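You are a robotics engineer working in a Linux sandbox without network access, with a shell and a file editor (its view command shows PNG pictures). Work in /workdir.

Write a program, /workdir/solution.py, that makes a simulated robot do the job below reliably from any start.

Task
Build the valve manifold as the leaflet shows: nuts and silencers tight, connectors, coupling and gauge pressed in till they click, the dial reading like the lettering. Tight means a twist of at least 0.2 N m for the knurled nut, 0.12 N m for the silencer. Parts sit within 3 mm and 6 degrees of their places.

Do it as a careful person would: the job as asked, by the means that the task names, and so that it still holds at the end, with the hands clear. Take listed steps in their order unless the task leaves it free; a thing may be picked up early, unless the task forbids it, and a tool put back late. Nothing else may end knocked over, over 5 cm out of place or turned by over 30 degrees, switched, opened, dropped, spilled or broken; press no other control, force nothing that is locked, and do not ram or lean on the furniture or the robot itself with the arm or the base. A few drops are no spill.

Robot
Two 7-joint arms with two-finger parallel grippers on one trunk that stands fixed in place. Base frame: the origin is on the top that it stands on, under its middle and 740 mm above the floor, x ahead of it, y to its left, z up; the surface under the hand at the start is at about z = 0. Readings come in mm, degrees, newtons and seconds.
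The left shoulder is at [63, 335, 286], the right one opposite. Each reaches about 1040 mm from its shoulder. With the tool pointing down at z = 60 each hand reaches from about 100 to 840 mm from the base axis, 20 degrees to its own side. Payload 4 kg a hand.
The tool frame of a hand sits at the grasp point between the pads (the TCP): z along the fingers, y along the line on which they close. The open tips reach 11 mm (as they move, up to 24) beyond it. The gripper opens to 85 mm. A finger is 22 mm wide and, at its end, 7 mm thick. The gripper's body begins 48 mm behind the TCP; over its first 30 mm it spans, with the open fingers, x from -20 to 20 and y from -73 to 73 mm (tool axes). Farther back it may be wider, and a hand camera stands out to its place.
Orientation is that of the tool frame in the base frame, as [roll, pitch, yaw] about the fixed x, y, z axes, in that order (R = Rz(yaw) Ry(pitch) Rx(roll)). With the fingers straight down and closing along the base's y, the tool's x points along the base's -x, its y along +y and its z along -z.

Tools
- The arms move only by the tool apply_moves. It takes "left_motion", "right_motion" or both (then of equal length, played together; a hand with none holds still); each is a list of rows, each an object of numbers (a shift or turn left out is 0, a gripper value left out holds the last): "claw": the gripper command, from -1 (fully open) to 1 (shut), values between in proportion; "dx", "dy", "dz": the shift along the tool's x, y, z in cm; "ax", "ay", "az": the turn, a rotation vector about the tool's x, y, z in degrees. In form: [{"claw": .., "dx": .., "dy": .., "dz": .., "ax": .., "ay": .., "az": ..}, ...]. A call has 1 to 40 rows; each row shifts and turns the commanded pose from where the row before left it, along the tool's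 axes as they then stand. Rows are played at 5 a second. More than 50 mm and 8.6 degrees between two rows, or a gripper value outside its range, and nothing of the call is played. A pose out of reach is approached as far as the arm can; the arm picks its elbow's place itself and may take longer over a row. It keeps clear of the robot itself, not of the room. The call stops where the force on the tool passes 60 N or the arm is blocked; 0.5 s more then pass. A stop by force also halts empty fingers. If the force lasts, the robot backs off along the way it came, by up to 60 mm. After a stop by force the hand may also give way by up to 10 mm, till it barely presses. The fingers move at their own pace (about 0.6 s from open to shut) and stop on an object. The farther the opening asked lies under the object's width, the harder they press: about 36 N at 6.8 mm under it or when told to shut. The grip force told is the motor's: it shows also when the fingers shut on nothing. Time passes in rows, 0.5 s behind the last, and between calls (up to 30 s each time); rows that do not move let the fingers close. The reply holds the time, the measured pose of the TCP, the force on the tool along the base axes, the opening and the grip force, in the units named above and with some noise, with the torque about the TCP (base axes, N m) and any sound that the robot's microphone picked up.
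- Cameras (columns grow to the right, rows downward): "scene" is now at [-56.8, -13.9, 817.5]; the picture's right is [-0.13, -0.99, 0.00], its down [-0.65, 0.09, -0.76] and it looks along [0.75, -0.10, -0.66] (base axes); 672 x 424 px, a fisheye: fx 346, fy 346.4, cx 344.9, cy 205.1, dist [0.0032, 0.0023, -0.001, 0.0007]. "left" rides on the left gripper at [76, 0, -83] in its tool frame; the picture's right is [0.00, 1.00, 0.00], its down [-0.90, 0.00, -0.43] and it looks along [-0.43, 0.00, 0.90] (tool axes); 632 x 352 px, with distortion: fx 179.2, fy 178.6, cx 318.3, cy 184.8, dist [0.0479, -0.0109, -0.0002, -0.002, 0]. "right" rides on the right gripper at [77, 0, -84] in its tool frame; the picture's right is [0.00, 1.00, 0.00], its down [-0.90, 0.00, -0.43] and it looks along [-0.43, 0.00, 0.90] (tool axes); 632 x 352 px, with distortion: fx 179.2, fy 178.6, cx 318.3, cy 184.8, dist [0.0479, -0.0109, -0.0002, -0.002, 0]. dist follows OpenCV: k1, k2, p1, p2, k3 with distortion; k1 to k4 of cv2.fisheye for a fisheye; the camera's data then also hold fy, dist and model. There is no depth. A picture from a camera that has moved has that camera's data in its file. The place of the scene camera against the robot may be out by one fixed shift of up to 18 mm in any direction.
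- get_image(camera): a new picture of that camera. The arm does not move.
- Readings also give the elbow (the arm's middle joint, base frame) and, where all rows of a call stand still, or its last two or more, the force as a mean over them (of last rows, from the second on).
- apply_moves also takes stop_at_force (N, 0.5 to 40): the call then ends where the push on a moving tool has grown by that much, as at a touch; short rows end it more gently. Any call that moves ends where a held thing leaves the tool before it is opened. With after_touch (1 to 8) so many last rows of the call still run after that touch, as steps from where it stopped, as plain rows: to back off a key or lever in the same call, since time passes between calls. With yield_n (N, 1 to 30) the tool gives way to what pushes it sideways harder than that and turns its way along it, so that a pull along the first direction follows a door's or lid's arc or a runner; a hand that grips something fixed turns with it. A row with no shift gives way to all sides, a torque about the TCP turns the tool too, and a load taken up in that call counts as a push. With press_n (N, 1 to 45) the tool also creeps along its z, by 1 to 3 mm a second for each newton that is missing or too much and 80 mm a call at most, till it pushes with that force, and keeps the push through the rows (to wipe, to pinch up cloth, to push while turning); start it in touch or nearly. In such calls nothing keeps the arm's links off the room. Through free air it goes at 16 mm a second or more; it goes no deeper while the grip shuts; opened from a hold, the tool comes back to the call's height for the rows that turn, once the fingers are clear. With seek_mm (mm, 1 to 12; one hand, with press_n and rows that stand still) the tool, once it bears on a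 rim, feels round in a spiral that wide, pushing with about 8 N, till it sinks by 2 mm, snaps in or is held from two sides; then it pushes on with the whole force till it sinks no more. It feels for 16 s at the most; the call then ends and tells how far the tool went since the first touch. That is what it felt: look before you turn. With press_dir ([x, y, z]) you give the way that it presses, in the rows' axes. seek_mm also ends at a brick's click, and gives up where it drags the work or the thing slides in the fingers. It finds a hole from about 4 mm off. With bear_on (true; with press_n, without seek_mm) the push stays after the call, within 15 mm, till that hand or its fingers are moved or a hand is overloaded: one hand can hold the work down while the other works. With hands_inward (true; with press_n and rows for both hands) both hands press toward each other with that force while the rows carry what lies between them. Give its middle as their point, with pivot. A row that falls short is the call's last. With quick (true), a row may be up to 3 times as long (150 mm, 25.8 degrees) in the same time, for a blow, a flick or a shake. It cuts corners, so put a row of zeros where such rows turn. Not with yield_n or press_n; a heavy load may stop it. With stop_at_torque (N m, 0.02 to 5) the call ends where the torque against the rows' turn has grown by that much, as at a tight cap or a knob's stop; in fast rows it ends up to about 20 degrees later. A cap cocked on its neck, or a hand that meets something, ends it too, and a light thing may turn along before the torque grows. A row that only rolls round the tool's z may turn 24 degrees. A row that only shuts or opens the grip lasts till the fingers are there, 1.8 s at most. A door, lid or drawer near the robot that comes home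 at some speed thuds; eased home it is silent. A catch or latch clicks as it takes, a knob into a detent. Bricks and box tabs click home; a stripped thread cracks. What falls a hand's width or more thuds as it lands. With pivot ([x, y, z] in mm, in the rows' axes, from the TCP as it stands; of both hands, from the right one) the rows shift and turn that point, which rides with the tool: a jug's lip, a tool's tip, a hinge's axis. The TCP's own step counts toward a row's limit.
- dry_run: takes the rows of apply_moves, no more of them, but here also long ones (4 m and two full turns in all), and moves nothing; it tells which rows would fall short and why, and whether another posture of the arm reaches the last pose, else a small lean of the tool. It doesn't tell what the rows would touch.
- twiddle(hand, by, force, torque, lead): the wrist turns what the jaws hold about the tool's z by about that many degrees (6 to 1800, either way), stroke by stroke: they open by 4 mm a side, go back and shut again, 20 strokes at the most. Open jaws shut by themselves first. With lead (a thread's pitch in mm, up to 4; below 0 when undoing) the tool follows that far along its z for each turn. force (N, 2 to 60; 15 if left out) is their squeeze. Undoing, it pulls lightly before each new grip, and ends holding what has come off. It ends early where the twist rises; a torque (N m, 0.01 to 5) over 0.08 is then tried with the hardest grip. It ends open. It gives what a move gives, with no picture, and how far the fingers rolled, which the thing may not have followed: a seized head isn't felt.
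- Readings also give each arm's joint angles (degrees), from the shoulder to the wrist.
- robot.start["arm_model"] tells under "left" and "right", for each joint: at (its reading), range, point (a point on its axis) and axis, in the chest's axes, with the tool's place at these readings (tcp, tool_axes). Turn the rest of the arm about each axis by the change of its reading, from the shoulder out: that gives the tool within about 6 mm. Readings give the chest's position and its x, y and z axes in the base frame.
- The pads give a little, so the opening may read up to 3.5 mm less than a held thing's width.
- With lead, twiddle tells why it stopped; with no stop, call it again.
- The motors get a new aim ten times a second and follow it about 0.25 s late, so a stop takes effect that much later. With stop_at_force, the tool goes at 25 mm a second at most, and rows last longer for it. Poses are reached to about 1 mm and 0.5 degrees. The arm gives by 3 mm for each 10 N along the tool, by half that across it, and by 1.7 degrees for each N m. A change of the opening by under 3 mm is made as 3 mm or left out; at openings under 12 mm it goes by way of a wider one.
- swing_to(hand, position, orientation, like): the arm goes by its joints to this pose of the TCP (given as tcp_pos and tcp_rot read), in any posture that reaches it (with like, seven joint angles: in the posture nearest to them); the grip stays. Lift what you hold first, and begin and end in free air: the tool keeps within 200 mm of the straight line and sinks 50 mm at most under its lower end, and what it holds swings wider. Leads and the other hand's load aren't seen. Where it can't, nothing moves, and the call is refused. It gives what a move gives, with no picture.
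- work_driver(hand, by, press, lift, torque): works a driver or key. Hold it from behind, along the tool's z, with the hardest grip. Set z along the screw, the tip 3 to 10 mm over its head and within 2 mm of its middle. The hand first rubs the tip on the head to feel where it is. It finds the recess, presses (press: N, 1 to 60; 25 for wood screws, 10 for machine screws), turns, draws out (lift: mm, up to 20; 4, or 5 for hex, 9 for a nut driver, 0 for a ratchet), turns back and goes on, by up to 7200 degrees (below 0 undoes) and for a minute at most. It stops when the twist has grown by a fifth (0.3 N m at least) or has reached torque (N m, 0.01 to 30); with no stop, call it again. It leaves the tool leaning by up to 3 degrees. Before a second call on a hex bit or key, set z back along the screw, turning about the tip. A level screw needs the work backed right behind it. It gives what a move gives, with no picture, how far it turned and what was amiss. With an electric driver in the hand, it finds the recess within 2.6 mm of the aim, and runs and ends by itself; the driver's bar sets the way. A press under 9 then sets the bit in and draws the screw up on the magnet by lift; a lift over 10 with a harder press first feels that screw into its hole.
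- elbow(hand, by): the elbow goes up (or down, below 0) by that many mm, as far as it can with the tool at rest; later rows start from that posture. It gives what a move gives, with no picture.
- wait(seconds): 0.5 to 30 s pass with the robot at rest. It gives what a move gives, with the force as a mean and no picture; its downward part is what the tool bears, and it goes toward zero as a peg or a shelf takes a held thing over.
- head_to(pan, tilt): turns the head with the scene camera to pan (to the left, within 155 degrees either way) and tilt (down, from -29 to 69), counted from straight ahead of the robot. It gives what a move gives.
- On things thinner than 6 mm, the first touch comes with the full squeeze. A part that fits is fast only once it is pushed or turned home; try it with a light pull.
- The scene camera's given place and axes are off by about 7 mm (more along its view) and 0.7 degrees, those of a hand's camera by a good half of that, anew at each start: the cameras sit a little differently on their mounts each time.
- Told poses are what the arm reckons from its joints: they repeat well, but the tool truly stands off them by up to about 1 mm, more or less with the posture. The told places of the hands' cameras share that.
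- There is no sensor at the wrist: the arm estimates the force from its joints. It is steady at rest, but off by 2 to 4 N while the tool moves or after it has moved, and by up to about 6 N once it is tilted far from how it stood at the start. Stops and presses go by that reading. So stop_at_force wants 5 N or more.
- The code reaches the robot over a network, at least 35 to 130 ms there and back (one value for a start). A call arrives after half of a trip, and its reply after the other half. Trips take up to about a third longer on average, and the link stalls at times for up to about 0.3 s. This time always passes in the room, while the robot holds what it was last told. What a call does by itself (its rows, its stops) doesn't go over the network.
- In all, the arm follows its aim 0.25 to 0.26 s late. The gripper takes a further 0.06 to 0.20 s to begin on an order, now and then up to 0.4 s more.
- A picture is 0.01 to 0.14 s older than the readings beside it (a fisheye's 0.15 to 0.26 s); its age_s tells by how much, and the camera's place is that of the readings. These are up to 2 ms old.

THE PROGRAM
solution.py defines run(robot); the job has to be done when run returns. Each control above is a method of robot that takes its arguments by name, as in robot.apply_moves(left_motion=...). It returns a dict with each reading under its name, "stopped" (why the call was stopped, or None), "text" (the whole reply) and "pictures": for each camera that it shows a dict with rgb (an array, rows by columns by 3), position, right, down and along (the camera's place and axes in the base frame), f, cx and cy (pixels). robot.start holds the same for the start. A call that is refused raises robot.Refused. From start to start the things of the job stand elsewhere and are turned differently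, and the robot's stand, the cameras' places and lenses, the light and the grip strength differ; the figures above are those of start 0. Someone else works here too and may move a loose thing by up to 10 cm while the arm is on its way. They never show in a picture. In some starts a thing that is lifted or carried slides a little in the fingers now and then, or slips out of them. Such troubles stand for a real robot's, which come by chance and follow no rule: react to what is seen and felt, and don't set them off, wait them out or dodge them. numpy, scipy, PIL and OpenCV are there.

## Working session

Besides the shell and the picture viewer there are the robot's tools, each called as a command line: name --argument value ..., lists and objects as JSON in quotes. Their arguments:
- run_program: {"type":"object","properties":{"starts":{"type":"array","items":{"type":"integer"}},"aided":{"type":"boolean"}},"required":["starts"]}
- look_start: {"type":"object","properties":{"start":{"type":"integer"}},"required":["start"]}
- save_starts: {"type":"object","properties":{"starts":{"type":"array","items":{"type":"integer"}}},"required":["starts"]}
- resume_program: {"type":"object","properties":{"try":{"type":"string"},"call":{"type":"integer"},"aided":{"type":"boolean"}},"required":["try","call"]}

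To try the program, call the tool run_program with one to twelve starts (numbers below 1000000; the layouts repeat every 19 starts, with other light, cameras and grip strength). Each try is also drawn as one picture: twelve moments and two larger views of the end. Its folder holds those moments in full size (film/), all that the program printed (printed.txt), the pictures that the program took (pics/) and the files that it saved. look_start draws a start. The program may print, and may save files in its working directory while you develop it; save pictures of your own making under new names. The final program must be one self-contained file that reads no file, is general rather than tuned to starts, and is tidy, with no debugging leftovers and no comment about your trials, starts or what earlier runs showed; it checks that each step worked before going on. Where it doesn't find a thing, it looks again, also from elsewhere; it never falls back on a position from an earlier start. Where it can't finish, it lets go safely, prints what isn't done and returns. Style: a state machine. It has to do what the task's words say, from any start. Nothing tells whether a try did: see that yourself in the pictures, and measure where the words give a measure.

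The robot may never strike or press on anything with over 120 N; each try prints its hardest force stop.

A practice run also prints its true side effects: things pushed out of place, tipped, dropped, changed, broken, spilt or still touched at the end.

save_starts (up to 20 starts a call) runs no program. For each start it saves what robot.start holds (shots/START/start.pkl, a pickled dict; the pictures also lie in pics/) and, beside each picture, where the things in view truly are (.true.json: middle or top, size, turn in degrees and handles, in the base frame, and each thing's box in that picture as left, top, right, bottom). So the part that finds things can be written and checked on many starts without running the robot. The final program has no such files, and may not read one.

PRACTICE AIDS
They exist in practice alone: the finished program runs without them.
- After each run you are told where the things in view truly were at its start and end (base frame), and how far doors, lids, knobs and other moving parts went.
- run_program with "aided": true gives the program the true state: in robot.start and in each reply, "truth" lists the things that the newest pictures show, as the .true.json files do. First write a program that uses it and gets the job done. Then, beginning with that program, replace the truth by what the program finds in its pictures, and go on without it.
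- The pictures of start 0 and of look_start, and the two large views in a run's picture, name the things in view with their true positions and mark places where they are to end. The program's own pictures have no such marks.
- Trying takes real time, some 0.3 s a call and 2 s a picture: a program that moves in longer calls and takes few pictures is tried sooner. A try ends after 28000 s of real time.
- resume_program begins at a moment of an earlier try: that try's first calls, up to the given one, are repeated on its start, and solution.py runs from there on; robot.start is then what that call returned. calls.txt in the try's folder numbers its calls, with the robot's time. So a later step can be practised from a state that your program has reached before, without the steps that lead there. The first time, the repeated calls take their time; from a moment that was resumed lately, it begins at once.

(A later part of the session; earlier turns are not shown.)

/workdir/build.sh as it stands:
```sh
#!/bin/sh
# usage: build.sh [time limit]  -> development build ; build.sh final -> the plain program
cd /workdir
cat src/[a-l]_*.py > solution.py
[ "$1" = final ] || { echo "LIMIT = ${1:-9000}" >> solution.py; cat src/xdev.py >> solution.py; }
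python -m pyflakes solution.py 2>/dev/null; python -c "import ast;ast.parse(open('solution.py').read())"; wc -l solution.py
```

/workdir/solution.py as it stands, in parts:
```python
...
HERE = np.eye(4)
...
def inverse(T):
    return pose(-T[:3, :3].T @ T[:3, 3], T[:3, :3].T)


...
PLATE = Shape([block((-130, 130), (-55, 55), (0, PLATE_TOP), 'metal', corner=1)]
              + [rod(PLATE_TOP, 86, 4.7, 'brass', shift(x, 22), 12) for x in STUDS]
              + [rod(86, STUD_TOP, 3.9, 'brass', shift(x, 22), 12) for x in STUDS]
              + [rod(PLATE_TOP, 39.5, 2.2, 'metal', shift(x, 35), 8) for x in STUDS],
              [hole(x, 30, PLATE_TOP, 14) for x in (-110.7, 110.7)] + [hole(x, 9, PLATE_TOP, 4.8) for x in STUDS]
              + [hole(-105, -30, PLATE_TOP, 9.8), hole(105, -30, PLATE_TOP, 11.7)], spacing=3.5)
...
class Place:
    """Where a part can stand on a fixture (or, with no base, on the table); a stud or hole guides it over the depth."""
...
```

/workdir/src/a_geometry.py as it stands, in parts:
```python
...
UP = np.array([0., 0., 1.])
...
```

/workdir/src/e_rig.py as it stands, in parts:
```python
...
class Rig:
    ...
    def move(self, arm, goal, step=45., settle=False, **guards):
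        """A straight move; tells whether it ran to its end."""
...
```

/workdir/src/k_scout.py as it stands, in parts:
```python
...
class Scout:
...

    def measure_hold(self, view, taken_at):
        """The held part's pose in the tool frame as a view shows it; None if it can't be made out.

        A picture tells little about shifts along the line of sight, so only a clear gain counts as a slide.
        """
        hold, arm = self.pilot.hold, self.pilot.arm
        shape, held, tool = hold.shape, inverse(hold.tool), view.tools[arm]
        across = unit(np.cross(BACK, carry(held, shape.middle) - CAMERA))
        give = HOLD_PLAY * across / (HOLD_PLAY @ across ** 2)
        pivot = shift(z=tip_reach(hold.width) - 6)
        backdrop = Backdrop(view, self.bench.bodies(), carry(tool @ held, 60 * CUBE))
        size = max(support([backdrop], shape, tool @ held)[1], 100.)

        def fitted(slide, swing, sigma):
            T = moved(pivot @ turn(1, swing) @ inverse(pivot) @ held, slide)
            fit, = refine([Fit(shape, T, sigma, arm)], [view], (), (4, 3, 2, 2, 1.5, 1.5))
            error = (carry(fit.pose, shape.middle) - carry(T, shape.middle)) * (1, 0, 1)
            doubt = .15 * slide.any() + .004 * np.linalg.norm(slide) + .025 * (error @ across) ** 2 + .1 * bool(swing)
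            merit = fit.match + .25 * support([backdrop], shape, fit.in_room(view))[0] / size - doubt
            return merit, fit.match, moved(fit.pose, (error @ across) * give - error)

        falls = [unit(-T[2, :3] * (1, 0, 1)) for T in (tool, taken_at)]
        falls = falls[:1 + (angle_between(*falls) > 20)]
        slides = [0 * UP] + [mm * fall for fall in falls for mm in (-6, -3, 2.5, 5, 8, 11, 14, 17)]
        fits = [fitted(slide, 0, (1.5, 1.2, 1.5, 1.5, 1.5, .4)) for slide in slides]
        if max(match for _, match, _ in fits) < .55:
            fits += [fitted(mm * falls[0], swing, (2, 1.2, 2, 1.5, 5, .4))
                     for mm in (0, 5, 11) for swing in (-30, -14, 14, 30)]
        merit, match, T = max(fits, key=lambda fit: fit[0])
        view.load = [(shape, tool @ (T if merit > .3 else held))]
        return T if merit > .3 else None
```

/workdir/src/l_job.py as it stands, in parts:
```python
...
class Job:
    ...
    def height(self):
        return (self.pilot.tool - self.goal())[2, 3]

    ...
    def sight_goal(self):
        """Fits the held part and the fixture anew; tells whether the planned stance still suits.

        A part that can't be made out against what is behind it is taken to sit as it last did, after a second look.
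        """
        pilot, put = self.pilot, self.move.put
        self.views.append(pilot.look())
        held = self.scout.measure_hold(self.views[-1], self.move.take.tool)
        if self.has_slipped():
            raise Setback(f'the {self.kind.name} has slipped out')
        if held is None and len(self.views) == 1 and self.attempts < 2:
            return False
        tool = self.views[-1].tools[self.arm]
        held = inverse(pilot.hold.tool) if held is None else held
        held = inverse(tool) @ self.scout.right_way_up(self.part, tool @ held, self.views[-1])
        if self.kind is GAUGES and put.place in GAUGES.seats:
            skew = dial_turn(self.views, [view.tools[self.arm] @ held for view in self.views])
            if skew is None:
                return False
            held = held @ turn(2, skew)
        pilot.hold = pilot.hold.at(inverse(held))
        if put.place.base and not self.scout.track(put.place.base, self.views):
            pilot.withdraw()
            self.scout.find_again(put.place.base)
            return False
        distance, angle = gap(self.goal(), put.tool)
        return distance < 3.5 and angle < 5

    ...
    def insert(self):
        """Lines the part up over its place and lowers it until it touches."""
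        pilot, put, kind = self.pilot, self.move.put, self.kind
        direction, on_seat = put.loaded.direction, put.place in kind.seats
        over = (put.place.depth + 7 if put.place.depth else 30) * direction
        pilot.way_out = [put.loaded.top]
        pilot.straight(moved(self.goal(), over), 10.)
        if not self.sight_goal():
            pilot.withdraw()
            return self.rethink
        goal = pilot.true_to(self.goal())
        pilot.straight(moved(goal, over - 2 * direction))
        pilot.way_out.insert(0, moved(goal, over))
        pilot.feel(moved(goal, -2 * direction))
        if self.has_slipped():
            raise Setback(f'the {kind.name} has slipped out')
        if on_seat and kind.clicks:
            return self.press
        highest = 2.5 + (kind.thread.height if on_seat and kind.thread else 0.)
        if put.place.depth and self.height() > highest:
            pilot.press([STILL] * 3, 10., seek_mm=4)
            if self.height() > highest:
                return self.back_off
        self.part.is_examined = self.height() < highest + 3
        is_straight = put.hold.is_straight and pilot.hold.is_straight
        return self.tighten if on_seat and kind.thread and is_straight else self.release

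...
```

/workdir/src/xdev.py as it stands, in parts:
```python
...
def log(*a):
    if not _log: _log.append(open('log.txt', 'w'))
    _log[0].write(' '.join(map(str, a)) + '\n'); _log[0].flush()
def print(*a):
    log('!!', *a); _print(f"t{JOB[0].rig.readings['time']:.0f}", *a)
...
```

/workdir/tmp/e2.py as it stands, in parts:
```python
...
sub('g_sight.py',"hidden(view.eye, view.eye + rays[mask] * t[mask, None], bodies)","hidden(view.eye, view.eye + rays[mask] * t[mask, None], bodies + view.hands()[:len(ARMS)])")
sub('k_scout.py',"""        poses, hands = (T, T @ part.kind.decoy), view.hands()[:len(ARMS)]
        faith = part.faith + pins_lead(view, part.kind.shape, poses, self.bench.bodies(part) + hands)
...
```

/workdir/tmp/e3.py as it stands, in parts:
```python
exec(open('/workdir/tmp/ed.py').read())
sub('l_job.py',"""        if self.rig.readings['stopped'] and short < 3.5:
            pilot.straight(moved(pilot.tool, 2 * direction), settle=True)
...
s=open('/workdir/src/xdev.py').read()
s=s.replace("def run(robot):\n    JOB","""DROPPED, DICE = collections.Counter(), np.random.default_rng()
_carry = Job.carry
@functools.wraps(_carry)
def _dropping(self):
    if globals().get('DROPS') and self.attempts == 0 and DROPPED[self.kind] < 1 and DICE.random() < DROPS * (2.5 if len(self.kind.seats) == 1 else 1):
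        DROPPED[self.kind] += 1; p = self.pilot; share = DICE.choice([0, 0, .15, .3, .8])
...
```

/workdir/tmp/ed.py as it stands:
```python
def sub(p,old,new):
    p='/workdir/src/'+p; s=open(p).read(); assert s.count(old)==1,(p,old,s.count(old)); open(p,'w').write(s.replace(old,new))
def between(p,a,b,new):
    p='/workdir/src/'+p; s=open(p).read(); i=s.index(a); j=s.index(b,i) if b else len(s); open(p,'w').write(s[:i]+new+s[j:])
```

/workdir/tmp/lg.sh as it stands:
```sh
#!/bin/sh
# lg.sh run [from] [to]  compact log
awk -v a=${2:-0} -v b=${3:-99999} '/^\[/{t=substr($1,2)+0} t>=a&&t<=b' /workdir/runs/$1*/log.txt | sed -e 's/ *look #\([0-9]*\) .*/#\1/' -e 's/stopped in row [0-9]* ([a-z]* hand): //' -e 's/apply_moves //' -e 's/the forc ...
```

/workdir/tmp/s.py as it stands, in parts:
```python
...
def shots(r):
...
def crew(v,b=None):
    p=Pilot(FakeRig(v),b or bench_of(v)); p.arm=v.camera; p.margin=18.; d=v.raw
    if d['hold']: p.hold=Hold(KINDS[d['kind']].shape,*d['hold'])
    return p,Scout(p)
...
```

run_program --starts '[115,116,98,118]'

```text
start 115: the program ran to its end; ended at 1857 s after 975 calls; force stops 0; side effects: none; picture: runs/028_start115/film.png
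truly, at the start (base frame, mm): valve manifold middle [204.0, -4.0, 49.0], turned -91.0 degrees; seal plate middle [189.0, 361.0, 31.0], turned -102.0 degrees; valve body middle [263.0, 346.0, 37.0], turned -102.0 degrees; solenoid coil middle [359.0, 325.0, 38.0], turned -102.0 degrees; seal plate middle [177.0, 301.0, 31.0], turned -102.0 degrees; valve body middle [250.0, 286.0, 37.0], turned -102.0 degrees; solenoid coil middle [346.0, 266.0, 38.0], turned -102.0 degrees; seal plate middle [164.0, 242.0, 31.0], turned -102.0 degrees; valve body middle [238.0, 226.0, 37.0], turned -102.0 degrees; solenoid coil middle [333.0, 206.0, 38.0], turned -102.0 degrees; knurled nut middle [172.0, -289.0, 29.0], turned 180.0 degrees; coil connector middle [238.0, -289.0, 31.0], turned -90.0 degrees; knurled nut middle [172.0, -350.0, 29.0], turned 180.0 degrees; coil connector middle [238.0, -350.0, 31.0], turned -90.0 degrees; knurled nut middle [172.0, -411.0, 29.0], turned 180.0 degrees; coil connector middle [238.0, -411.0, 31.0], turned -90.0 degrees
truly, at the end (base frame, mm): valve manifold middle [204.0, -4.0, 49.0], turned -90.0 degrees; valve body middle [221.0, -62.0, 46.0], turned -90.0 degrees; solenoid coil middle [212.0, 54.0, 70.0], turned -90.0 degrees; seal plate middle [228.0, 55.0, 30.0], turned -91.0 degrees; valve body middle [222.0, -4.0, 46.0], turned -90.0 degrees; solenoid coil middle [212.0, -3.0, 70.0], turned -91.0 degrees; seal plate middle [226.0, -62.0, 30.0], turned -91.0 degrees; valve body middle [222.0, 55.0, 46.0], turned -90.0 degrees; solenoid coil middle [211.0, -61.0, 70.0], turned -91.0 degrees; knurled nut middle [226.0, -62.0, 92.0], turned 175.0 degrees; coil connector middle [184.0, 54.0, 76.0], turned -90.0 degrees; knurled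 nut middle [226.0, -4.0, 92.0], turned -171.0 degrees; coil connector middle [184.0, -3.0, 76.0], turned -91.0 degrees; knurled nut middle [227.0, 54.0, 92.0], turned 29.0 degrees; coil connector middle [183.0, -61.0, 76.0], turned -91.0 degrees; silencer middle [235.0, 107.0, 42.0], turned 103.0 degrees
t410 Setback in carry: stopped (left hand): the held thing left the tool; the commanded pose is now the measured one

start 116: the program ran to its end; ended at 2329 s after 1175 calls; force stops 0; side effects: none; picture: runs/028_start116/film.png
truly, at the start (base frame, mm): valve manifold middle [318.0, 75.0, 49.0], turned -24.0 degrees; seal plate middle [221.0, 394.0, 31.0], turned -81.0 degrees; valve body middle [295.0, 405.0, 37.0], turned -81.0 degrees; solenoid coil middle [392.0, 420.0, 38.0], turned -81.0 degrees; seal plate middle [230.0, 333.0, 31.0], turned -81.0 degrees; valve body middle [304.0, 345.0, 37.0], turned -81.0 degrees; solenoid coil middle [401.0, 360.0, 38.0], turned -81.0 degrees; seal plate middle [239.0, 273.0, 31.0], turned -81.0 degrees; valve body middle [314.0, 284.0, 37.0], turned -81.0 degrees; solenoid coil middle [410.0, 299.0, 38.0], turned -81.0 degrees; knurled nut middle [222.0, -239.0, 29.0], turned 180.0 degrees; coil connector middle [321.0, -185.0, 12.0], turned 16.0 degrees; knurled nut middle [222.0, -300.0, 29.0], turned 180.0 degrees; coil connector middle [288.0, -300.0, 31.0], turned -90.0 degrees; knurled nut middle [222.0, -361.0, 29.0], turned 180.0 degrees; coil connector middle [288.0, -361.0, 31.0], turned -90.0 degrees
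truly, at the end (base frame, mm): valve manifold middle [317.0, 76.0, 49.0], turned -24.0 degrees; valve body middle [377.0, 68.0, 46.0], turned -25.0 degrees; solenoid coil middle [267.0, 107.0, 70.0], turned -24.0 degrees; valve body middle [324.0, 92.0, 46.0], turned -24.0 degrees; solenoid coil middle [319.0, 83.0, 70.0], turned -24.0 degrees; valve body middle [271.0, 116.0, 46.0], turned -25.0 degrees; solenoid coil middle [373.0, 59.0, 70.0], turned -25.0 degrees; knurled nut middle [273.0, 120.0, 92.0], turned 135.0 degrees; coil connector middle [256.0, 81.0, 76.0], turned -24.0 degrees; knurled nut middle [326.0, 96.0, 92.0], turned 133.0 degrees; coil connector middle [361.0, 34.0, 76.0], turned -25.0 degrees; knurled nut middle [379.0, 73.0, 92.0], turned 106.0 degrees; coil connector middle [308.0, 58.0, 76.0], turned -24.0 degrees; silencer middle [228.0, 149.0, 42.0], turned -70.0 degrees; silencer middle [430.0, 58.0, 42.0], turned -83.0 degrees; air coupling middle [400.0, 6.0, 34.0], turned 156.0 degrees
t196 Setback in approach: it found no way there; nothing moved
t218 Setback in lift: stopped in row 4 (left hand): the held thing left the tool; the commanded pose is now the measured one
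t319 Setback in carry: stopped (left hand): the held thing left the tool; the commanded pose is now the measured one

start 98: the program ran to its end; ended at 1822 s after 937 calls; force stops 0; side effects: none; picture: runs/028_start98/film.png
truly, at the start (base frame, mm): valve manifold middle [259.0, -194.0, 49.0], turned -48.0 degrees; seal plate middle [216.0, 178.0, 31.0], turned -80.0 degrees; valve body middle [289.0, 192.0, 37.0], turned -80.0 degrees; solenoid coil middle [386.0, 210.0, 38.0], turned -80.0 degrees; seal plate middle [227.0, 118.0, 31.0], turned -80.0 degrees; valve body middle [300.0, 132.0, 37.0], turned -80.0 degrees; solenoid coil middle [397.0, 150.0, 38.0], turned -80.0 degrees; seal plate middle [238.0, 58.0, 31.0], turned -80.0 degrees; valve body middle [311.0, 72.0, 37.0], turned -80.0 degrees; solenoid coil middle [408.0, 90.0, 38.0], turned -80.0 degrees; knurled nut middle [222.0, -439.0, 29.0], turned 180.0 degrees; coil connector middle [462.0, -400.0, 12.0], turned 159.0 degrees; knurled nut middle [222.0, -500.0, 29.0], turned 180.0 degrees; coil connector middle [288.0, -500.0, 31.0], turned -90.0 degrees; knurled nut middle [222.0, -561.0, 29.0], turned 180.0 degrees; coil connector middle [288.0, -561.0, 31.0], turned -90.0 degrees
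truly, at the end (base frame, mm): valve manifold middle [260.0, -194.0, 49.0], turned -48.0 degrees; valve body middle [234.0, -139.0, 46.0], turned -49.0 degrees; solenoid coil middle [227.0, -146.0, 70.0], turned -48.0 degrees; valve body middle [273.0, -183.0, 46.0], turned -48.0 degrees; solenoid coil middle [266.0, -189.0, 70.0], turned -48.0 degrees; valve body middle [312.0, -226.0, 46.0], turned -48.0 degrees; solenoid coil middle [305.0, -232.0, 70.0], turned -48.0 degrees; knurled nut middle [238.0, -136.0, 92.0], turned -156.0 degrees; coil connector middle [206.0, -165.0, 76.0], turned -48.0 degrees; knurled nut middle [277.0, -179.0, 92.0], turned -148.0 degrees; coil connector middle [245.0, -208.0, 76.0], turned -48.0 degrees; knurled nut middle [316.0, -222.0, 92.0], turned -51.0 degrees; coil connector middle [285.0, -252.0, 76.0], turned -48.0 degrees; silencer middle [208.0, -92.0, 42.0], turned 89.0 degrees; silencer middle [357.0, -256.0, 42.0], turned -135.0 degrees; air coupling middle [308.0, -292.0, 34.0], turned -32.0 degrees

start 118: the program ran to its end; ended at 2051 s after 978 calls; force stops 0; side effects: none; picture: runs/028_start118/film.png
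truly, at the start (base frame, mm): valve manifold middle [428.0, 308.0, 49.0], turned 5.0 degrees; seal plate middle [629.0, 613.0, 31.0], turned -137.0 degrees; valve body middle [680.0, 558.0, 37.0], turned -137.0 degrees; solenoid coil middle [747.0, 486.0, 38.0], turned -137.0 degrees; seal plate middle [584.0, 571.0, 31.0], turned -137.0 degrees; valve body middle [636.0, 516.0, 37.0], turned -137.0 degrees; solenoid coil middle [702.0, 444.0, 38.0], turned -137.0 degrees; seal plate middle [540.0, 529.0, 31.0], turned -137.0 degrees; valve body middle [591.0, 474.0, 37.0], turned -137.0 degrees; solenoid coil middle [658.0, 403.0, 38.0], turned -137.0 degrees; knurled nut middle [199.0, 157.0, 29.0], turned 138.0 degrees; coil connector middle [247.0, 113.0, 31.0], turned -132.0 degrees; knurled nut middle [158.0, 112.0, 29.0], turned 138.0 degrees; coil connector middle [374.0, 65.0, 12.0], turned 110.0 degrees; knurled nut middle [117.0, 67.0, 29.0], turned 138.0 degrees; coil connector middle [165.0, 22.0, 31.0], turned -132.0 degrees
truly, at the end (base frame, mm): valve manifold middle [429.0, 309.0, 49.0], turned 5.0 degrees; valve body middle [370.0, 320.0, 46.0], turned 5.0 degrees; solenoid coil middle [371.0, 311.0, 70.0], turned 5.0 degrees; seal plate middle [427.0, 331.0, 30.0], turned 5.0 degrees; valve body middle [428.0, 326.0, 46.0], turned 5.0 degrees; solenoid coil middle [429.0, 316.0, 70.0], turned 5.0 degrees; valve body middle [485.0, 331.0, 46.0], turned 5.0 degrees; solenoid coil middle [486.0, 321.0, 70.0], turned 5.0 degrees; knurled nut middle [485.0, 336.0, 92.0], turned 132.0 degrees; coil connector middle [374.0, 283.0, 76.0], turned 5.0 degrees; knurled nut middle [427.0, 331.0, 92.0], turned 177.0 degrees; coil connector middle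 [489.0, 293.0, 76.0], turned 5.0 degrees; knurled nut middle [369.0, 326.0, 92.0], turned 119.0 degrees; coil connector middle [432.0, 289.0, 76.0], turned 5.0 degrees; silencer middle [537.0, 349.0, 42.0], turned 53.0 degrees; silencer middle [316.0, 329.0, 42.0], turned 154.0 degrees
```

```bash
cd /workdir; python tmp/end.py 028; cat tmp/end.py
```

```text
028_start115 END 1856.5 snaps 5 tight 5 dial ['0.0', '0.0'] setbacks 1 backoff 0 rethink 2 search 1 flip 0 thud 1
028_start116 END 2328.5 snaps 5 tight 5 dial ['0.0', '0.0'] setbacks 3 backoff 2 rethink 2 search 2 flip 0 thud 2
028_start118 END 2050.7 snaps 5 tight 5 dial ['0.0', '-1.0'] setbacks 0 backoff 1 rethink 1 search 0 flip 0 thud 0
028_start98 END 1822.3 snaps 5 tight 5 dial ['0.0', '-1.0'] setbacks 0 backoff 0 rethink 0 search 0 flip 0 thud 0
exec(open('/workdir/tmp/s.py').read())
ims=[];lab=[]
for run in sorted(glob.glob(f'/workdir/runs/{sys.argv[1]}*')):
    name=os.path.basename(run); S=shots(name); I=[i for i in range(len(S)) if S[i].tag=='check_all'][:2] or [len(S)-2,len(S)-1]
    for i in I:
        v=S[i]; P=bench_of(v).places[PLATE]; px=v.project(carry(P,np.array([(x,y,z) for x in(-135,135) for y in(-60,60) for z in(0,100)])))
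        a=np.clip(px.min(0),0,[v.columns-20,v.rows-20]).astype(int); b=np.clip(px.max(0),20,[v.columns,v.rows]).astype(int)
        ims.append(overlay(v,[],320,(a[0],a[1],b[0],b[1]),dots=False,gain=1.25)); lab.append(name[4:])
    L=open(run+'/log.txt').read().splitlines()
    print(name,'END',L[-1][4:],'snaps',sum('heard:snap' in l for l in L),'tight',sum('rose to the torque' in l for l in L),'dial',[l.split()[-1] for l in L if 'needle' in l][-2:],'setbacks',sum('Setback' in l for l in L),'backoff',sum('] back_off' in l for l in L),'rethink',sum('] rethink' in l for l in L),'search',sum('] search' in l for l in L),'flip',sum('FLIP' in l for l in L),'thud',sum('thud' in l for l in L))
tile(ims,4,labels=lab)
```

View /workdir/tmp/m.png

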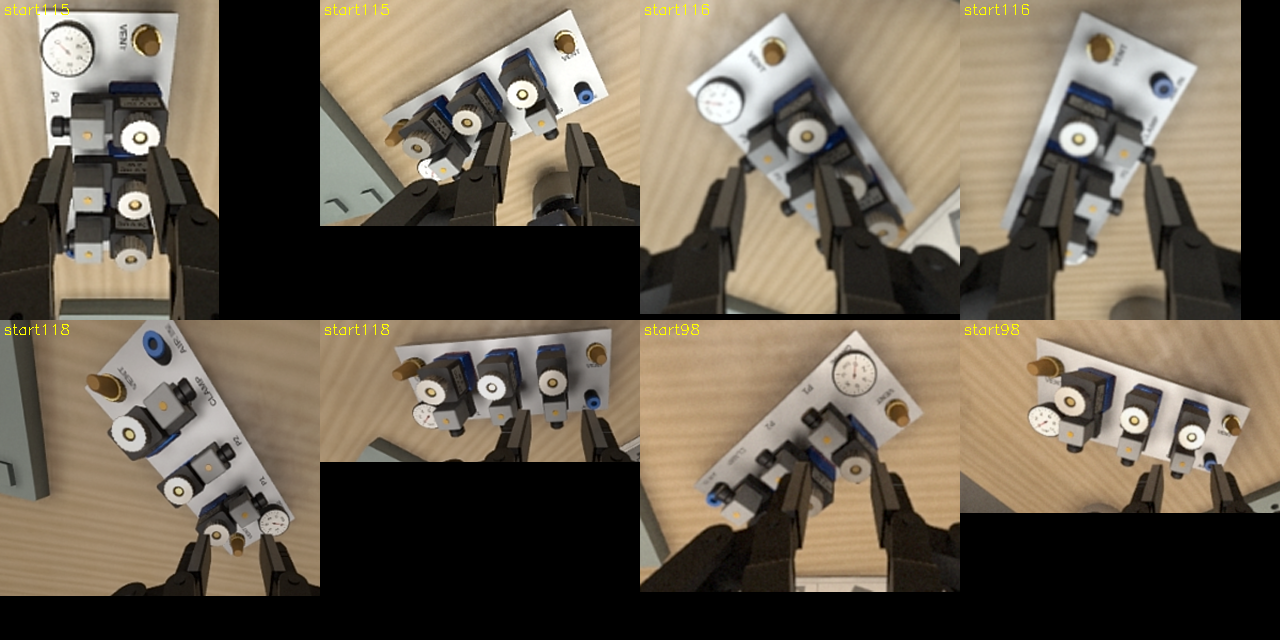

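View /workdir/runs/028_start116/film.png

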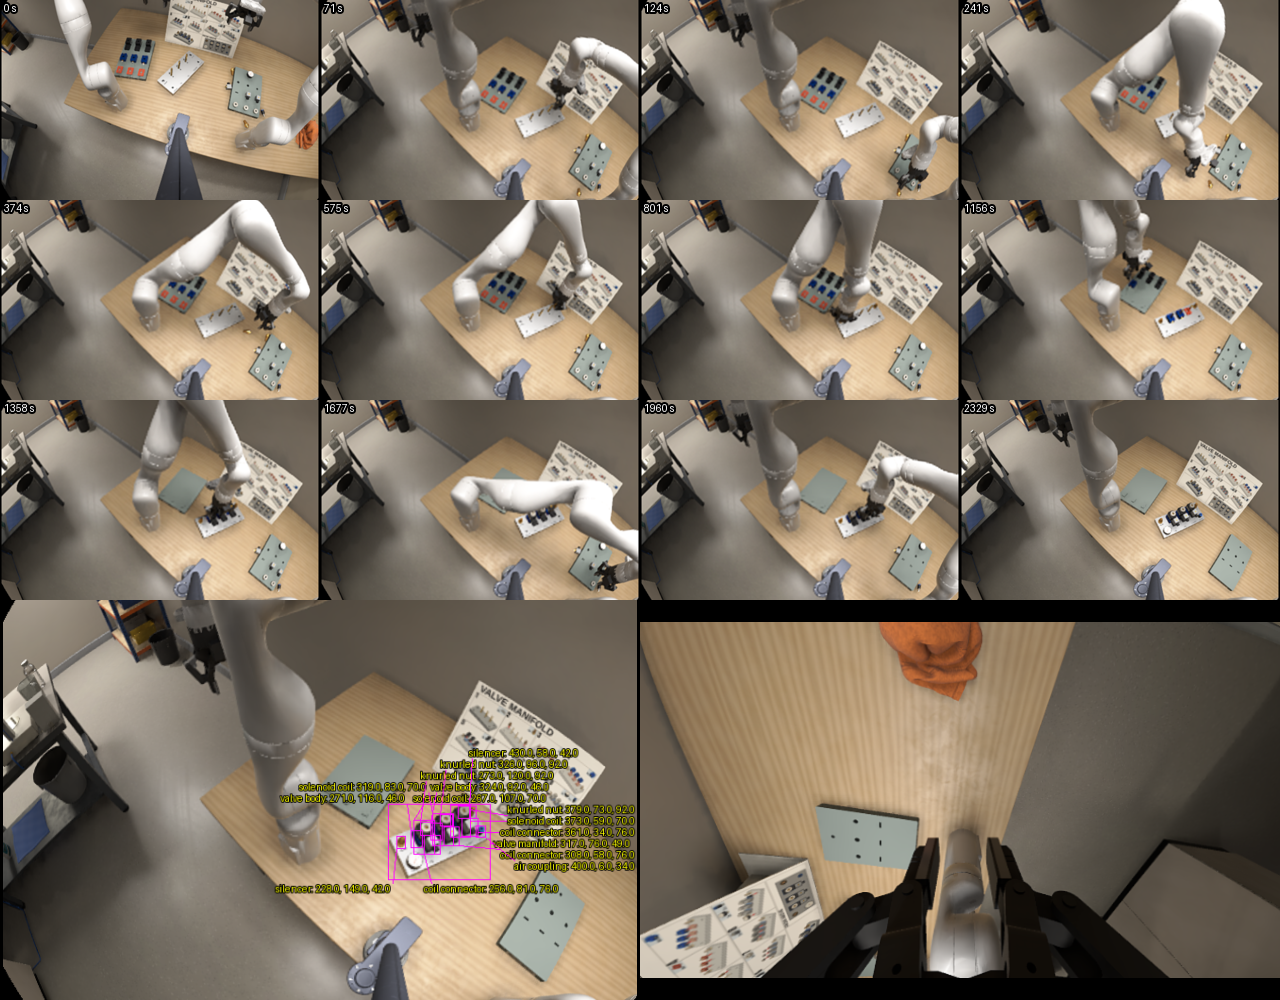

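```bash
cd /workdir; for r in 028_start116 028_start118; do echo == $r; grep -B14 -A3 "\] back_off" runs/$r/log.txt | cut -c1-190; done
```

```text
== 028_start116
    grip 32.0
[888s c407] lift seal plate left
[892s c410] carry seal plate left
    look #69 left
    hold [ 0.2  0.6  0.   0.1  0.  -0.1] 
    refit plate m0.77 d[-0.1  0.3  0. ]
[896s c414] insert seal plate left
    look #70 left
    hold [-1.  -0.2 -2.4 -0.6  0.   0. ] 
    refit plate m0.76 d[-0.  0.  0.]
    c419 apply_moves {'stop_at_force': 7.0} z53.9 F[-2.5, 0.6, 4.2] w32.0 stop:stopped in row 19 (left hand): the force on the tool changed by as muc heard:None 
    feel short4.5 miss[0.1 0.8] h2.8
    c420 apply_moves {'press_n': 10.0, 'seek_mm': 4} z53.9 F[0.4, -0.2, 1.6] w32.0 stop:stopped in row 3 (left hand): it sank and bears again, or is held from heard:None 
    pressed h2.8 off[0.2 1.6]
[912s c420] back_off seal plate left
[919s c423] rethink seal plate left
[919s c423] carry seal plate left
    look #71 left
--
    look #147 right
    hold [-0.4 -0.2 -0.3 -0.4  1.1  0. ] 
    faith603
    refit plate m0.83 d[-0.2 -0.8 -0.2]
[1929s c939] insert connector right
    look #148 right
    hold [ 0.5 -0.4  0.   0.3  0.7 -0. ] 
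    faith739
    refit plate m0.78 d[-0.  0. -0.]
    c944 apply_moves {'stop_at_force': 7.0} z113.8 F[2.3, 1.1, -1.2] w24.0 stop:stopped in row 4 (right hand): the force on the tool changed by as muc heard:None 
    feel short9.1 miss[-0.1  0.4] h6.9
[1934s c944] press connector right
    c945 apply_moves {'press_n': 28.0, 'seek_mm': 4} z111.0 F[3.2, 2.2, 6.3] w24.0 stop:None heard:None 
    pressed h4.1 off[-1.4  1.1]
[1951s c945] back_off connector right
[1954s c948] rethink connector right
[1954s c948] carry connector right
    look #149 right
== 028_start118
    grip 42.5
[639s c298] lift seal plate left
[644s c301] carry seal plate left
    look #46 left
    hold [ 0.3  0.1 -2.9 -1.5  0.6  0.2] 
    refit plate m0.94 d[ 0.2 -0.   0. ]
[653s c304] insert seal plate left
    look #47 left
    hold [ 0.1 -0.3  0.  -1.8  1.1  0.1] 
    refit plate m0.94 d[ 0. -0.  0.]
    c309 apply_moves {'stop_at_force': 7.0} z52.2 F[0.5, 0.6, 2.6] w42.0 stop:stopped in row 19 (left hand): the force on the tool changed by as muc heard:None 
    feel short4.9 miss[-0.3  0.1] h2.8
    c310 apply_moves {'press_n': 10.0, 'seek_mm': 4} z52.1 F[-9.2, 0.3, 11.4] w42.0 stop:None heard:None 
    pressed h2.7 off[1.2 0.5]
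[678s c310] back_off seal plate left
[685s c313] rethink seal plate left
[685s c313] carry seal plate left
    look #48 left
```

```bash
cd /workdir; W=170 tmp/lg.sh 028_start116 150 620
```

```text
[196s recover
[196s choose| PLAN left c85 w23 table | lean27v sl0 op14 at[134. -334. 13.] | lean27v sl0 op14 at[108. -147. 13.] cpu6
[196s approach|#20| part c2.3 m0.89 [0. -0.4 1.9 0 1. 0.2]|#21| part c1.7 m0.83 [0.1 0 0.1 0 -0.2 0 ]
[208s grasp| feel short-0.5 miss[-0.3 -0.3] | grip 22.8
[213s lift| c88 {} z152.5 w0.0 stop:the held thing left the tool; the comman heard:thud |!! Setback in lift: the held thing left the tool; the commanded pose is now the m
[218s recover
[218s search|#22|#23| refit tings m0.92 d[-1. 0.4 0.1]| identify silencer c2.0 m0.91 M2.96 p[141.6 -266.1 13.3] yaw136.9 tilt102.0| add silencer p[141.6 -266.1 13.3] yaw1
[230s examine|#24|#25| identify silencer c2.3 m0.88 M3.23 p[142. -266.2 12.8] yaw135.6 tilt101.6| add silencer p[142. -266.2 12.8] yaw135.6 tilt101.6 loose
[242s choose| PLAN left c82 w23 table | lean12v sl4 op14 at[142. -266. 13.] | lean12v sl0 op14 at[108. -147. 13.] cpu22
[242s approach|#26| part c2.4 m0.93 [-0.1 -0.1 0.3 0 0.3 0.1]|#27| part c2.0 m0.90 [0.1 0.1 -0.3 0. -0.2 0 ]
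[276s grasp| feel short-0.2 miss[-0.3 0.4] | grip 22.4
[285s carry|#28| hold [-0.3 0.3 -0.2 0 -0.3 0. ] 
[288s insert|#29| hold [0.2 0.4 0. 0 -0.2 0 ] | c125 z29.1 w22.4 stop:force | feel short1.4 miss[0. -1.] h-0.7
[295s release| add silencer p[108.3 -146.7 13.3] yaw-60.0 tilt102.0 loose|#30
[299s choose| PLAN left c63 w23 pocket | lean42v sl0 op14 at[108. -147. 13.] | lean60^ sl0 op14 at[359. -239. 25.] cpu1
[299s approach|#31| part c2.7 m0.90 [0.4 0. -0.1 0 -0.2 0 ]|#32| part c2.5 m0.85 [0. 0 0.1 0. -0.1 0 ]
[307s grasp| feel short-0.4 miss[-0.1 -0.5] | grip 22.4
[316s carry| c144 swing_to {} z186.8 w0.0 stop:stopped (left hand): the held thing left the tool; the commanded pose heard:thud |!! Setback in carry: stopped (left hand):
[319s recover
[319s search|#33|#34| identify silencer c2.1 m0.95 M2.96 p[372.7 -91.1 13.3] yaw-153.5 tilt102.0| add silencer p[372.7 -91.1 13.3] yaw-153.5 tilt102.0 loose
[330s examine|#35|#36| identify silencer c2.3 m0.89 M3.19 p[372.6 -91. 13.3] yaw-153.8 tilt102.0| add silencer p[372.6 -91. 13.3] yaw-153.8 tilt102.0 loose
[343s choose| PLAN left c74 w23 table | lean3v sl0 op14 at[373. -91. 13.] | lean3v sl0 op14 at[207. -80. 13.] cpu30
[343s approach|#37| part c2.2 m0.87 [-0.2 0 0. 0 0 0 ]|#38| part c2.0 m0.81 [-0.2 0. 0 0 0.3 0.1]
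[379s grasp| feel short-0.2 miss[-0.1 0.3] | grip 22.4
[388s carry|#39| hold [-0.8 -0.2 -0.3 0.2 0.2 0. ] 
[395s insert|#40| hold [0. -0.2 0 -0.1 0.1 0 ] | c179 z29.1 w22.4 stop:force | feel short2.1 miss[0.5 -0.2] h0.3
[402s release| add silencer p[206.5 -80. 13.3] yaw-90.0 tilt102.0 loose|#41
[407s choose| PLAN left c68 w23 pocket | lean42v sl0 op14 at[207. -80. 13.] | lean60^ sl0 op14 at[360. -240. 25.] cpu2
[407s approach|#42| part c2.5 m0.89 [0.6 -0.3 1.6 0 0.2 0. ]|#43| part c2.5 m0.82 [0. 0 0.1 0. 0 0 ]
[421s grasp| feel short-0.9 miss[0 0.3] | grip 22.4
[430s carry|#44| hold [-0.3 -0.1 -0.2 -0.3 -0.9 -0.1] | refit tings m0.90 d[-1.2 -0.2 0.3]
[441s insert|#45| hold [-0.4 0.1 -0.1 -0.2 0.3 0 ] | feel short3.7 miss[-0.3 0. ] h1.5
[447s release| add silencer p[358.8 -238.5 21.9] yaw150.1 tilt0.0 placed|#46
[452s verify| standing silencer c1.4 m0.64 [-0.1 0.4 0.5 -0.4 0.4 0 ]| -> standing
[452s choose| PLAN left c24 w23 seat | lean1v sl0 op14 at[359. -239. 22.] | lean0v sl0 op14 arc[-72, 48] at[431. 57. 28.] cpu2
[452s approach|#47| part c2.7 m0.83 [-0.1 -0.3 0 0 0. 0 ]|#48| part c2.6 m0.79 [0. 0.1 0. 0 0. -0.1]
[463s grasp| feel short0.8 miss[0.2 0.3] | grip 22.8
[472s carry|#49| hold [0.3 0.5 0.1 0.2 -0.8 0. ] 
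[480s insert|#50| hold [0.4 0.1 0.1 -0.3 0.7 0 ] | c233 z60.7 w22.8 stop:force | feel short7.7 miss[0.2 -0.3] h5.8
[486s tighten| c267 twiddle  z55.9 w34.4 | c269 twiddle  z55.1 w34.4 | c271 twiddle  z55.1 w34.4 | c273 twiddle  z55.6 w34.4 stop:the twist at the wrist rose to the torqu
[609s release| add silencer p[430.9 56.7 28. ] yaw-114.4 tilt0.0 placed|#51
[615s verify| refit plate m0.72 d[-0.4 0.3 0.1]| seek plate m0.49 d[-1. -7.2 -0.1]| refit plate m0.47 d[-0.4 0 0 ]| standing silencer c2.3 m0.70 [0.1 0.3 -0.1 -0.3 0.1 0 
[615s choose| PLAN left c167 w44 table | lean12^ sl12 op14 at[432. -198. 13.] | lean12v sl12 op14 at[207. -80. 13.] cpu17
[615s approach|#52| part c1.6 m0.82 [0.2 0.1 -0.8 -1. 0. -0.2]|#53| part c1.6 m0.87 [0.1 -0.4 -0.3 -0.4 0. -0.1]
```

```bash
cd /workdir; cat tmp/h1.py | head -30; python - <<'E'
import glob,re,numpy as np
for f in sorted(glob.glob('/workdir/runs/02[0-8]*/log.txt')):
    L=open(f).read().splitlines(); out=[]
    st=''
    for i,l in enumerate(L):
        if l.startswith('['): st=l
        m=re.match(r'\s+seek (\w+) m([\d.]+) d\[(.*)\]',l)
        if m and float(m.group(2))>.7 and 'survey' not in st and 'inspect' not in st:
            d=np.array(m.group(3).split(),float)
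            if np.hypot(*d[:2])>12 and 'calibrate' not in ' '.join(L[i:i+14]): out.append((st[:22],m.group(1),d.round()))
        if 'approach' in st and re.match(r'\s+part c',l):
            mm=re.match(r'\s+part c([-\d.]+) m([\d.]+)',l)
            if float(mm.group(1))<-.3: out.append((st[:34],l.strip()[:18]))
    if out: print(f.split('/')[3],out[:5])
E
```

```text
import re,glob,numpy as np,collections
np.set_printoptions(precision=1,suppress=True)
D=collections.defaultdict(list)
for run in sorted(glob.glob('runs/027*')):
    kind=None
    for l in open(run+'/log.txt'):
        m=re.match(r'\[(\d+)s c\d+\] (\w+) (.*) (left|right)',l)
        if m: t,state,kind=m.group(1),m.group(2),m.group(3)
        m=re.search(r'look #(\d+)',l)
        if m: n=m.group(1)
        m=re.search(r'hold \[([^]]*)\] TRUE\[([^]]*)\] tilt (\S+)/(\S+)',l)
        if m: D[kind].append((run[-3:],n,state,np.array(m.group(1).split(),float),np.array(m.group(2).split(),float),m.group(3),m.group(4)))
for k,v in D.items():
    T=np.array([x[4] for x in v]); med=np.median(T,0); e=np.linalg.norm(T-med,axis=1)
    print(k,len(v),'median',med,'p50/90',np.percentile(e,[50,90]))
    last=None
    for x,ee in zip(v,e):
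        if ee>3.5 and not (k=='valve body' and x[0]=='t97') and (last is None or int(x[1])-last>6 or int(x[1])<last): print('   ',x[0],'#'+x[1],x[2],x[3],x[4],x[5],x[6]); last=int(x[1])
021_start78 [('[915s c447] approach valve body le', 'part c-1.4 m0.43 [')]
021_start82 [('[1833s c833] approach gauge left', 'part c-1.0 m0.70 ['), ('[1887s c862] approach gauge left', 'part c-1.0 m0.69 ['), ('[1944s c891] approach gauge left', 'part c-1.0 m0.70 ['), ('[1999s c920] approach gauge left', 'part c-1.0 m0.68 [')]
023_start77 [('[950s c491] approach coil left', 'part c-1.3 m0.45 [')]
026_start94 [('[350s c154] approach silencer righ', 'part c-0.5 m0.28 [')]
027_start101 [('[3314s c1712] carry co', 'tings', array([ -0., -13.,  -0.]))]
027_start96 [('[1440s c775] approach knurled nut ', 'part c-1.4 m0.77 ['), ('[1776s c898] approach knurled nut ', 'part c-0.4 m0.60 ['), ('[1969s c963] approach knurled nut ', 'part c-1.6 m0.73 ['), ('[2031s c990] approach knurled nut ', 'part c-1.5 m0.45 ['), ('[2059s c1003] approach knurled nut', 'part c-1.5 m0.85 [')]
028_start98 [('[664s c320] approach valve body ri', 'part c-0.5 m0.26 ['), ('[664s c320] approach valve body ri', 'part c-0.6 m0.30 ['), ('[664s c320] approach valve body ri', 'part c-0.9 m0.30 ['), ('[1301s c653] approach knurled nut ', 'part c-0.4 m0.89 [')]
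```

```bash
cd /workdir; W=260 tmp/lg.sh 028_start98 650 760; echo; W=260 tmp/lg.sh 023_start77 945 1010; echo; W=260 tmp/lg.sh 021_start78 910 980; echo;  W=260 tmp/lg.sh 026_start94 345 420
```

```text
[652s insert|#49| hold [-0.2 0.3 -0.1 -2. 1.1 0.2] | c315 z51.7 w41.9 stop:force | feel short1.8 miss[-0.5 -0.1] h0.0
[660s release| add seal plate p[237.8 -136.2 28. ] yaw-47.8 tilt0.0 placed|#50
[664s verify| standing seal plate c2.0 m0.94 [0 -0.1 -1. 0.1 -0.2 -0.1]| -> HOME
[664s choose| PLAN right c28 w52 seat | lean0v sl0 op14 at[317. 73. 22.] | lean0^ sl0 op14 at[316. -222. 32.] cpu9
[664s approach|#51| part c2.1 m0.94 [0.4 -0.3 0 0 0 0.1]| faith312|#52| part c-0.2 m0.48 [0.1 0 0 0 0 0.2]| part c-0.5 m0.26 [-1.4 0 0 0 0 0. ]| part c-0.6 m0.30 [-0.6 0 0 0. 0. 0.4]| part c-0.9 m0.30 [0.1 0.1 0 0 0 0.2]| part c-0.3 m0.38 [0.1 -0.4 0 0. 0 0.1]
[681s examine|#53|#54| identify valve body c2.0 m0.92 M3.32 p[286.5 72.9 22.1] yaw-79.7 tilt0.0| add valve body p[286.5 72.9 22.1] yaw-79.7 tilt0.0 loose| faith14| faith22
[692s choose| PLAN right c28 w52 seat | lean0v sl0 op14 at[287. 73. 22.] | lean0v sl0 op14 at[316. -222. 32.] cpu10
[692s approach|#55| part c2.2 m0.96 [-0.1 0.2 0 0 0. 1. ]| faith36|#56| part c2.1 m0.98 [-0.1 -0.3 0 0. 0. 0. ]| faith47
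[712s grasp| feel short-0.3 miss[0.1 0. ] | grip 52.1
[722s carry|#57| hold [0. -0.6 -0.1 0.8 0.6 -0.1] | faith71
[726s insert|#58| hold [0.2 -0.1 0. 0.2 0.3 -0.1] | faith94| c356 z59.4 w52.1 stop:force | feel short1.8 miss[-0.2 -0.3] h-0.1
[734s release| add valve body p[315.2 -221.6 32. ] yaw-47.8 tilt0.0 placed|#59
[739s verify| standing valve body c1.8 m0.88 [-0.1 0.2 -1.4 -0.2 -0.6 0.3]| -> HOME
[739s choose| PLAN right c30 w52 seat | lean0^ sl0 op14 at[306. 134. 22.] | lean0v sl0 op14 at[276. -179. 32.] cpu6
[739s approach|#60| part c2.2 m0.94 [-0.3 -0.1 0 0. 0. 0.2]| faith307|#61| part c2.1 m0.94 [-0.1 -0.2 0 0. 0. -0.3]| faith319
[752s grasp| feel short-0.0 miss[0.2 -0.5] | grip 52.1

[945s release| add coil p[226.2 -4.3 54.1] yaw-90.7 tilt0.0 placed|#84
[950s verify| standing coil c2.1 m0.92 [-0.1 -0.3 -0.6 -0.2 -0.1 0.3]| -> HOME
[950s choose| PLAN left c17 w30 seat | lean0^ sl0 op14 at[373. 322. 22.] | lean0^ sl0 op14 at[226. -62. 54.] cpu0
[950s approach|#85| part c1.0 m0.91 [-0.1 0.1 0 0. 0 -0.1]|#86| part c-1.3 m0.45 [0 0.1 0 0. 0. 0 ]
[960s examine|#87|#88| refit parts m0.71 d[-0.1 -0.1 0. ]| seek parts m0.73 d[0. 0.3 0. ]| refit parts m0.73 d[0 0. 0.]| identify coil c0.3 m0.88 M1.21 p[325.4 305.2 22.1] yaw-100.8 tilt0.4| add coil p[325.4 305.2 22.1] yaw-100.8 tilt0.4 loose
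[972s choose| PLAN left c25 w30 seat | lean0v sl0 op14 at[325. 305. 22.] | lean0^ sl0 op14 at[226. -62. 54.] cpu1
[972s approach|#89| part c0.8 m0.95 [0. -0.2 0 0. 0 0.1]|#90| part c1.5 m0.95 [0.2 -0.3 0 0. 0. 0 ]
[986s grasp| feel short-0.2 miss[-0.4 0.4] | grip 30.0
[996s carry|#91| hold [-0.3 0.4 -0.1 0.8 -0.1 0.1] 
[1001s insert|#92| hold [0.3 0.1 0.2 0.1 -0.1 0. ] | c527 z82.8 w30.0 stop:force | feel short2.3 miss[-0.1 0.3] h0.0
[1008s release| add coil p[225.6 -62.2 54.1] yaw-90.7 tilt0.0 placed|#93

[911s release| add valve body p[325.6 95.4 31.9] yaw-24.5 tilt0.0 placed|#75
[915s verify| refit plate m0.78 d[0.3 0. -0.1]| standing valve body c1.7 m0.90 [-0.2 -0.2 -2.3 0.3 -0.3 0.2]| -> HOME
[915s choose| PLAN left c33 w52 seat | lean0v sl0 op14 at[308. 345. 22.] | lean0v sl0 op14 at[379. 71. 32.] cpu2
[915s approach|#76| part c1.8 m0.98 [-0.1 0. 0 0. 0. -0.1]|#77| part c-1.4 m0.43 [-0.1 0. 0 0. 0. 0 ]
[928s examine|#78|#79
[939s search|#80|#81| identify valve body c1.7 m0.93 M2.89 p[284.8 282.2 21.7] yaw-67.4 tilt0.0| identify valve body c1.9 m0.67 M3.24 p[281. 294.1 41.7] yaw112.1 tilt106.6| add valve body p[281. 294.1 41.7] yaw112.1 tilt106.6 loose
[951s examine|#82|#83| identify valve body c2.1 m0.80 M3.16 p[284.7 282.1 21.7] yaw-66.2 tilt0.0| add valve body p[284.7 282.1 21.7] yaw-66.2 tilt0.0 loose
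[968s choose| PLAN left c34 w32 seat | lean30v sl0 op14 at[285. 282. 22.] | lean30v sl0 op14 at[379. 71. 32.] cpu3
[968s approach|#84| part c2.0 m0.71 [0.2 0.1 0 0 0 -0.8]|#85| part c1.8 m0.59 [0.1 0 0 0. 0 -0.7]| identify valve body c1.9 m0.63 M2.47 p[284.8 282.6 21.7] yaw-69.9 tilt0.0

[346s release| add silencer p[293.3 -211.7 13.3] yaw-120.0 tilt102.0 loose|#27
[350s choose| PLAN left c96 w23 pocket | lean42v sl0 op14 at[293. -212. 13.] | lean60^ sl0 op14 at[309. 83. 26.] cpu1
[350s approach|#28| part c-0.5 m0.28 [0.6 0. -0.2 0 1.8 0.4]| identify silencer c2.7 m0.78 M3.59 p[284.6 -203.4 12.2] yaw136.2 tilt102.4
[365s choose| PLAN left c98 w23 pocket | lean58^ sl5 op14 at[285. -203. 12.] | lean45v sl0 op14 at[269. 38. 26.] cpu1
[365s approach|#29| part c2.6 m0.96 [-0.5 -0.3 1.3 0.1 -0.8 -0.2]|#30| part c2.6 m0.92 [0.1 0. -0.1 0 0.1 0. ]
[381s grasp| feel short-0.0 miss[-0.6 0 ] | grip 22.9
[390s carry| REFUSED swing_to it found no way there; nothing moved|#31| hold [2. 0 1.9 -0.2 -0.2 0. ] | refit tings m0.73 d[-2.5 -0.1 0 ]
[402s insert|#32| hold [-0.6 -0.4 -0.2 1. -0.1 -0.1] | feel short0.1 miss[-1.1 -0.3] h-1.8
[408s release| add silencer p[270.6 40.1 21.9] yaw123.2 tilt0.0 placed|#33
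[412s verify| standing silencer c2.7 m0.85 [-0.2 0. -0.2 -0.1 -0.1 0. ]| -> standing
[412s choose| PLAN right c52 w23 seat | lean0^ sl0 op14 at[271. 40. 22.] | lean0v sl0 op14 arc[-72, 48] at[269. 297. 28.] cpu2
[412s approach|#34| refit tings m0.90 d[2.7 -0.1 0 ]| part c2.0 m0.74 [0.1 -0.1 0 0. 0 0.2]|#35| part c2.3 m0.72 [-0.2 -0.1 0. 0. 0 0.1]
```

```bash
cd /workdir; python - <<'E'
exec(open('tmp/ed.py').read())
sub('l_job.py',"""        highest = 2.5 + (kind.thread.height if on_seat and kind.thread else 0.)
""","""        highest = kind.thread.height + 2.5 if on_seat and kind.thread else 4.
""")
sub('l_job.py',"self.part.is_examined = self.height() < highest + 3\n","self.part.is_examined = self.height() < highest + 1.5\n")
sub('l_job.py',"self.scout.measure_hold(self.views[-1], self.move.take.tool)","self.scout.measure_hold(self.views[-1], self.move.take)")
sub('k_scout.py',"def measure_hold(self, view, taken_at):","def measure_hold(self, view, take):")
sub('k_scout.py',"""        A picture tells little about shifts along the line of sight, so only a clear gain counts as a slide.
""","""        A picture tells little about shifts along the line of sight, so only a clear gain counts as a slide.
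        A part slides downward; only one that lay loose may also sit deeper in the hand than planned.
""")
sub('k_scout.py',"for T in (tool, taken_at)]","for T in (tool, take.tool)]")
sub('k_scout.py',"""        slides = [0 * UP] + [mm * fall for fall in falls for mm in (-6, -3, 2.5, 5, 8, 11, 14, 17)]
""","""        lengths = [mm for mm in (-6, -3, 2.5, 5, 8, 11, 14, 17) if mm > 0 or take.place.base is None]
        slides = [0 * UP] + [mm * fall for fall in falls for mm in lengths]
""")
E
grep -n "take.place\|Place(None" src/[a-l]*.py | cut -c1-160; grep -n "measure_hold" tmp/*.py | cut -c1-140 | head
```

```text
src/i_planner.py:226:                plan = cheapest([taking, self.putting(arm, holds, [onward.take.place])], limit - onward.cost)
src/i_planner.py:231:                rests.remove(onward.take.place)
src/i_planner.py:279:        return [Place(None, moved(self.kind.lying(up, yaw), spot))
src/k_scout.py:200:        lengths = [mm for mm in (-6, -3, 2.5, 5, 8, 11, 14, 17) if mm > 0 or take.place.base is None]
src/l_job.py:123:                source = part.place or Place(None, part.local), bench.pose(part)
tmp/k2.py:8:        p,sc=crew(v); held=sc.measure_hold(v,p.tool)
tmp/m1.py:12:            p,sc=crew(v,b); held=sc.measure_hold(v,p.tool)
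```

```bash
cd /workdir; cat > tmp/n2.py <<'E'
exec(open('/workdir/tmp/s.py').read())
import types
for run,ids in (('028_start116',[69,70,147,148]),('028_start118',[46,47]),('027_start96',[265,278])):
    S=shots(run)
    for i in ids:
        v=S[i]; p,sc=crew(v)
        for base in (None,PLATE):
            r=sc.measure_hold(v,types.SimpleNamespace(tool=p.tool,place=Place(base,HERE)))
            print(run,i,None if r is None else (r-inverse(p.hold.tool))[:3,3].round(1),end=' | ')
        print()
E
python tmp/n2.py; ./build.sh; echo "DROPS = .45" >> solution.py; python -c "import solution"
```

```text
028_start116 69 [0.2 0.6 0. ] | 028_start116 69 [ 1.9 -0.2 -0.4] | 
028_start116 70 [-1.  -0.2 -2.4] | 028_start116 70 None | 
028_start116 147 [-0.4 -0.2 -0.3] | 028_start116 147 [-0.6 -0.2 -0.3] | 
028_start116 148 [ 0.5 -0.4  0. ] | 028_start116 148 [ 0.5 -0.4  0. ] | 
028_start118 46 [ 0.3  0.1 -2.9] | 028_start118 46 [ 1.   0.  -0.1] | 
028_start118 47 [ 0.1 -0.3  0. ] | 028_start118 47 [ 0.1 -0.3  0. ] | 
027_start96 265 None | 027_start96 265 [-0. -0. -0.] | 
027_start96 278 None | 027_start96 278 [ 0.4 -0.2  0.1] | 
2808 solution.py
```

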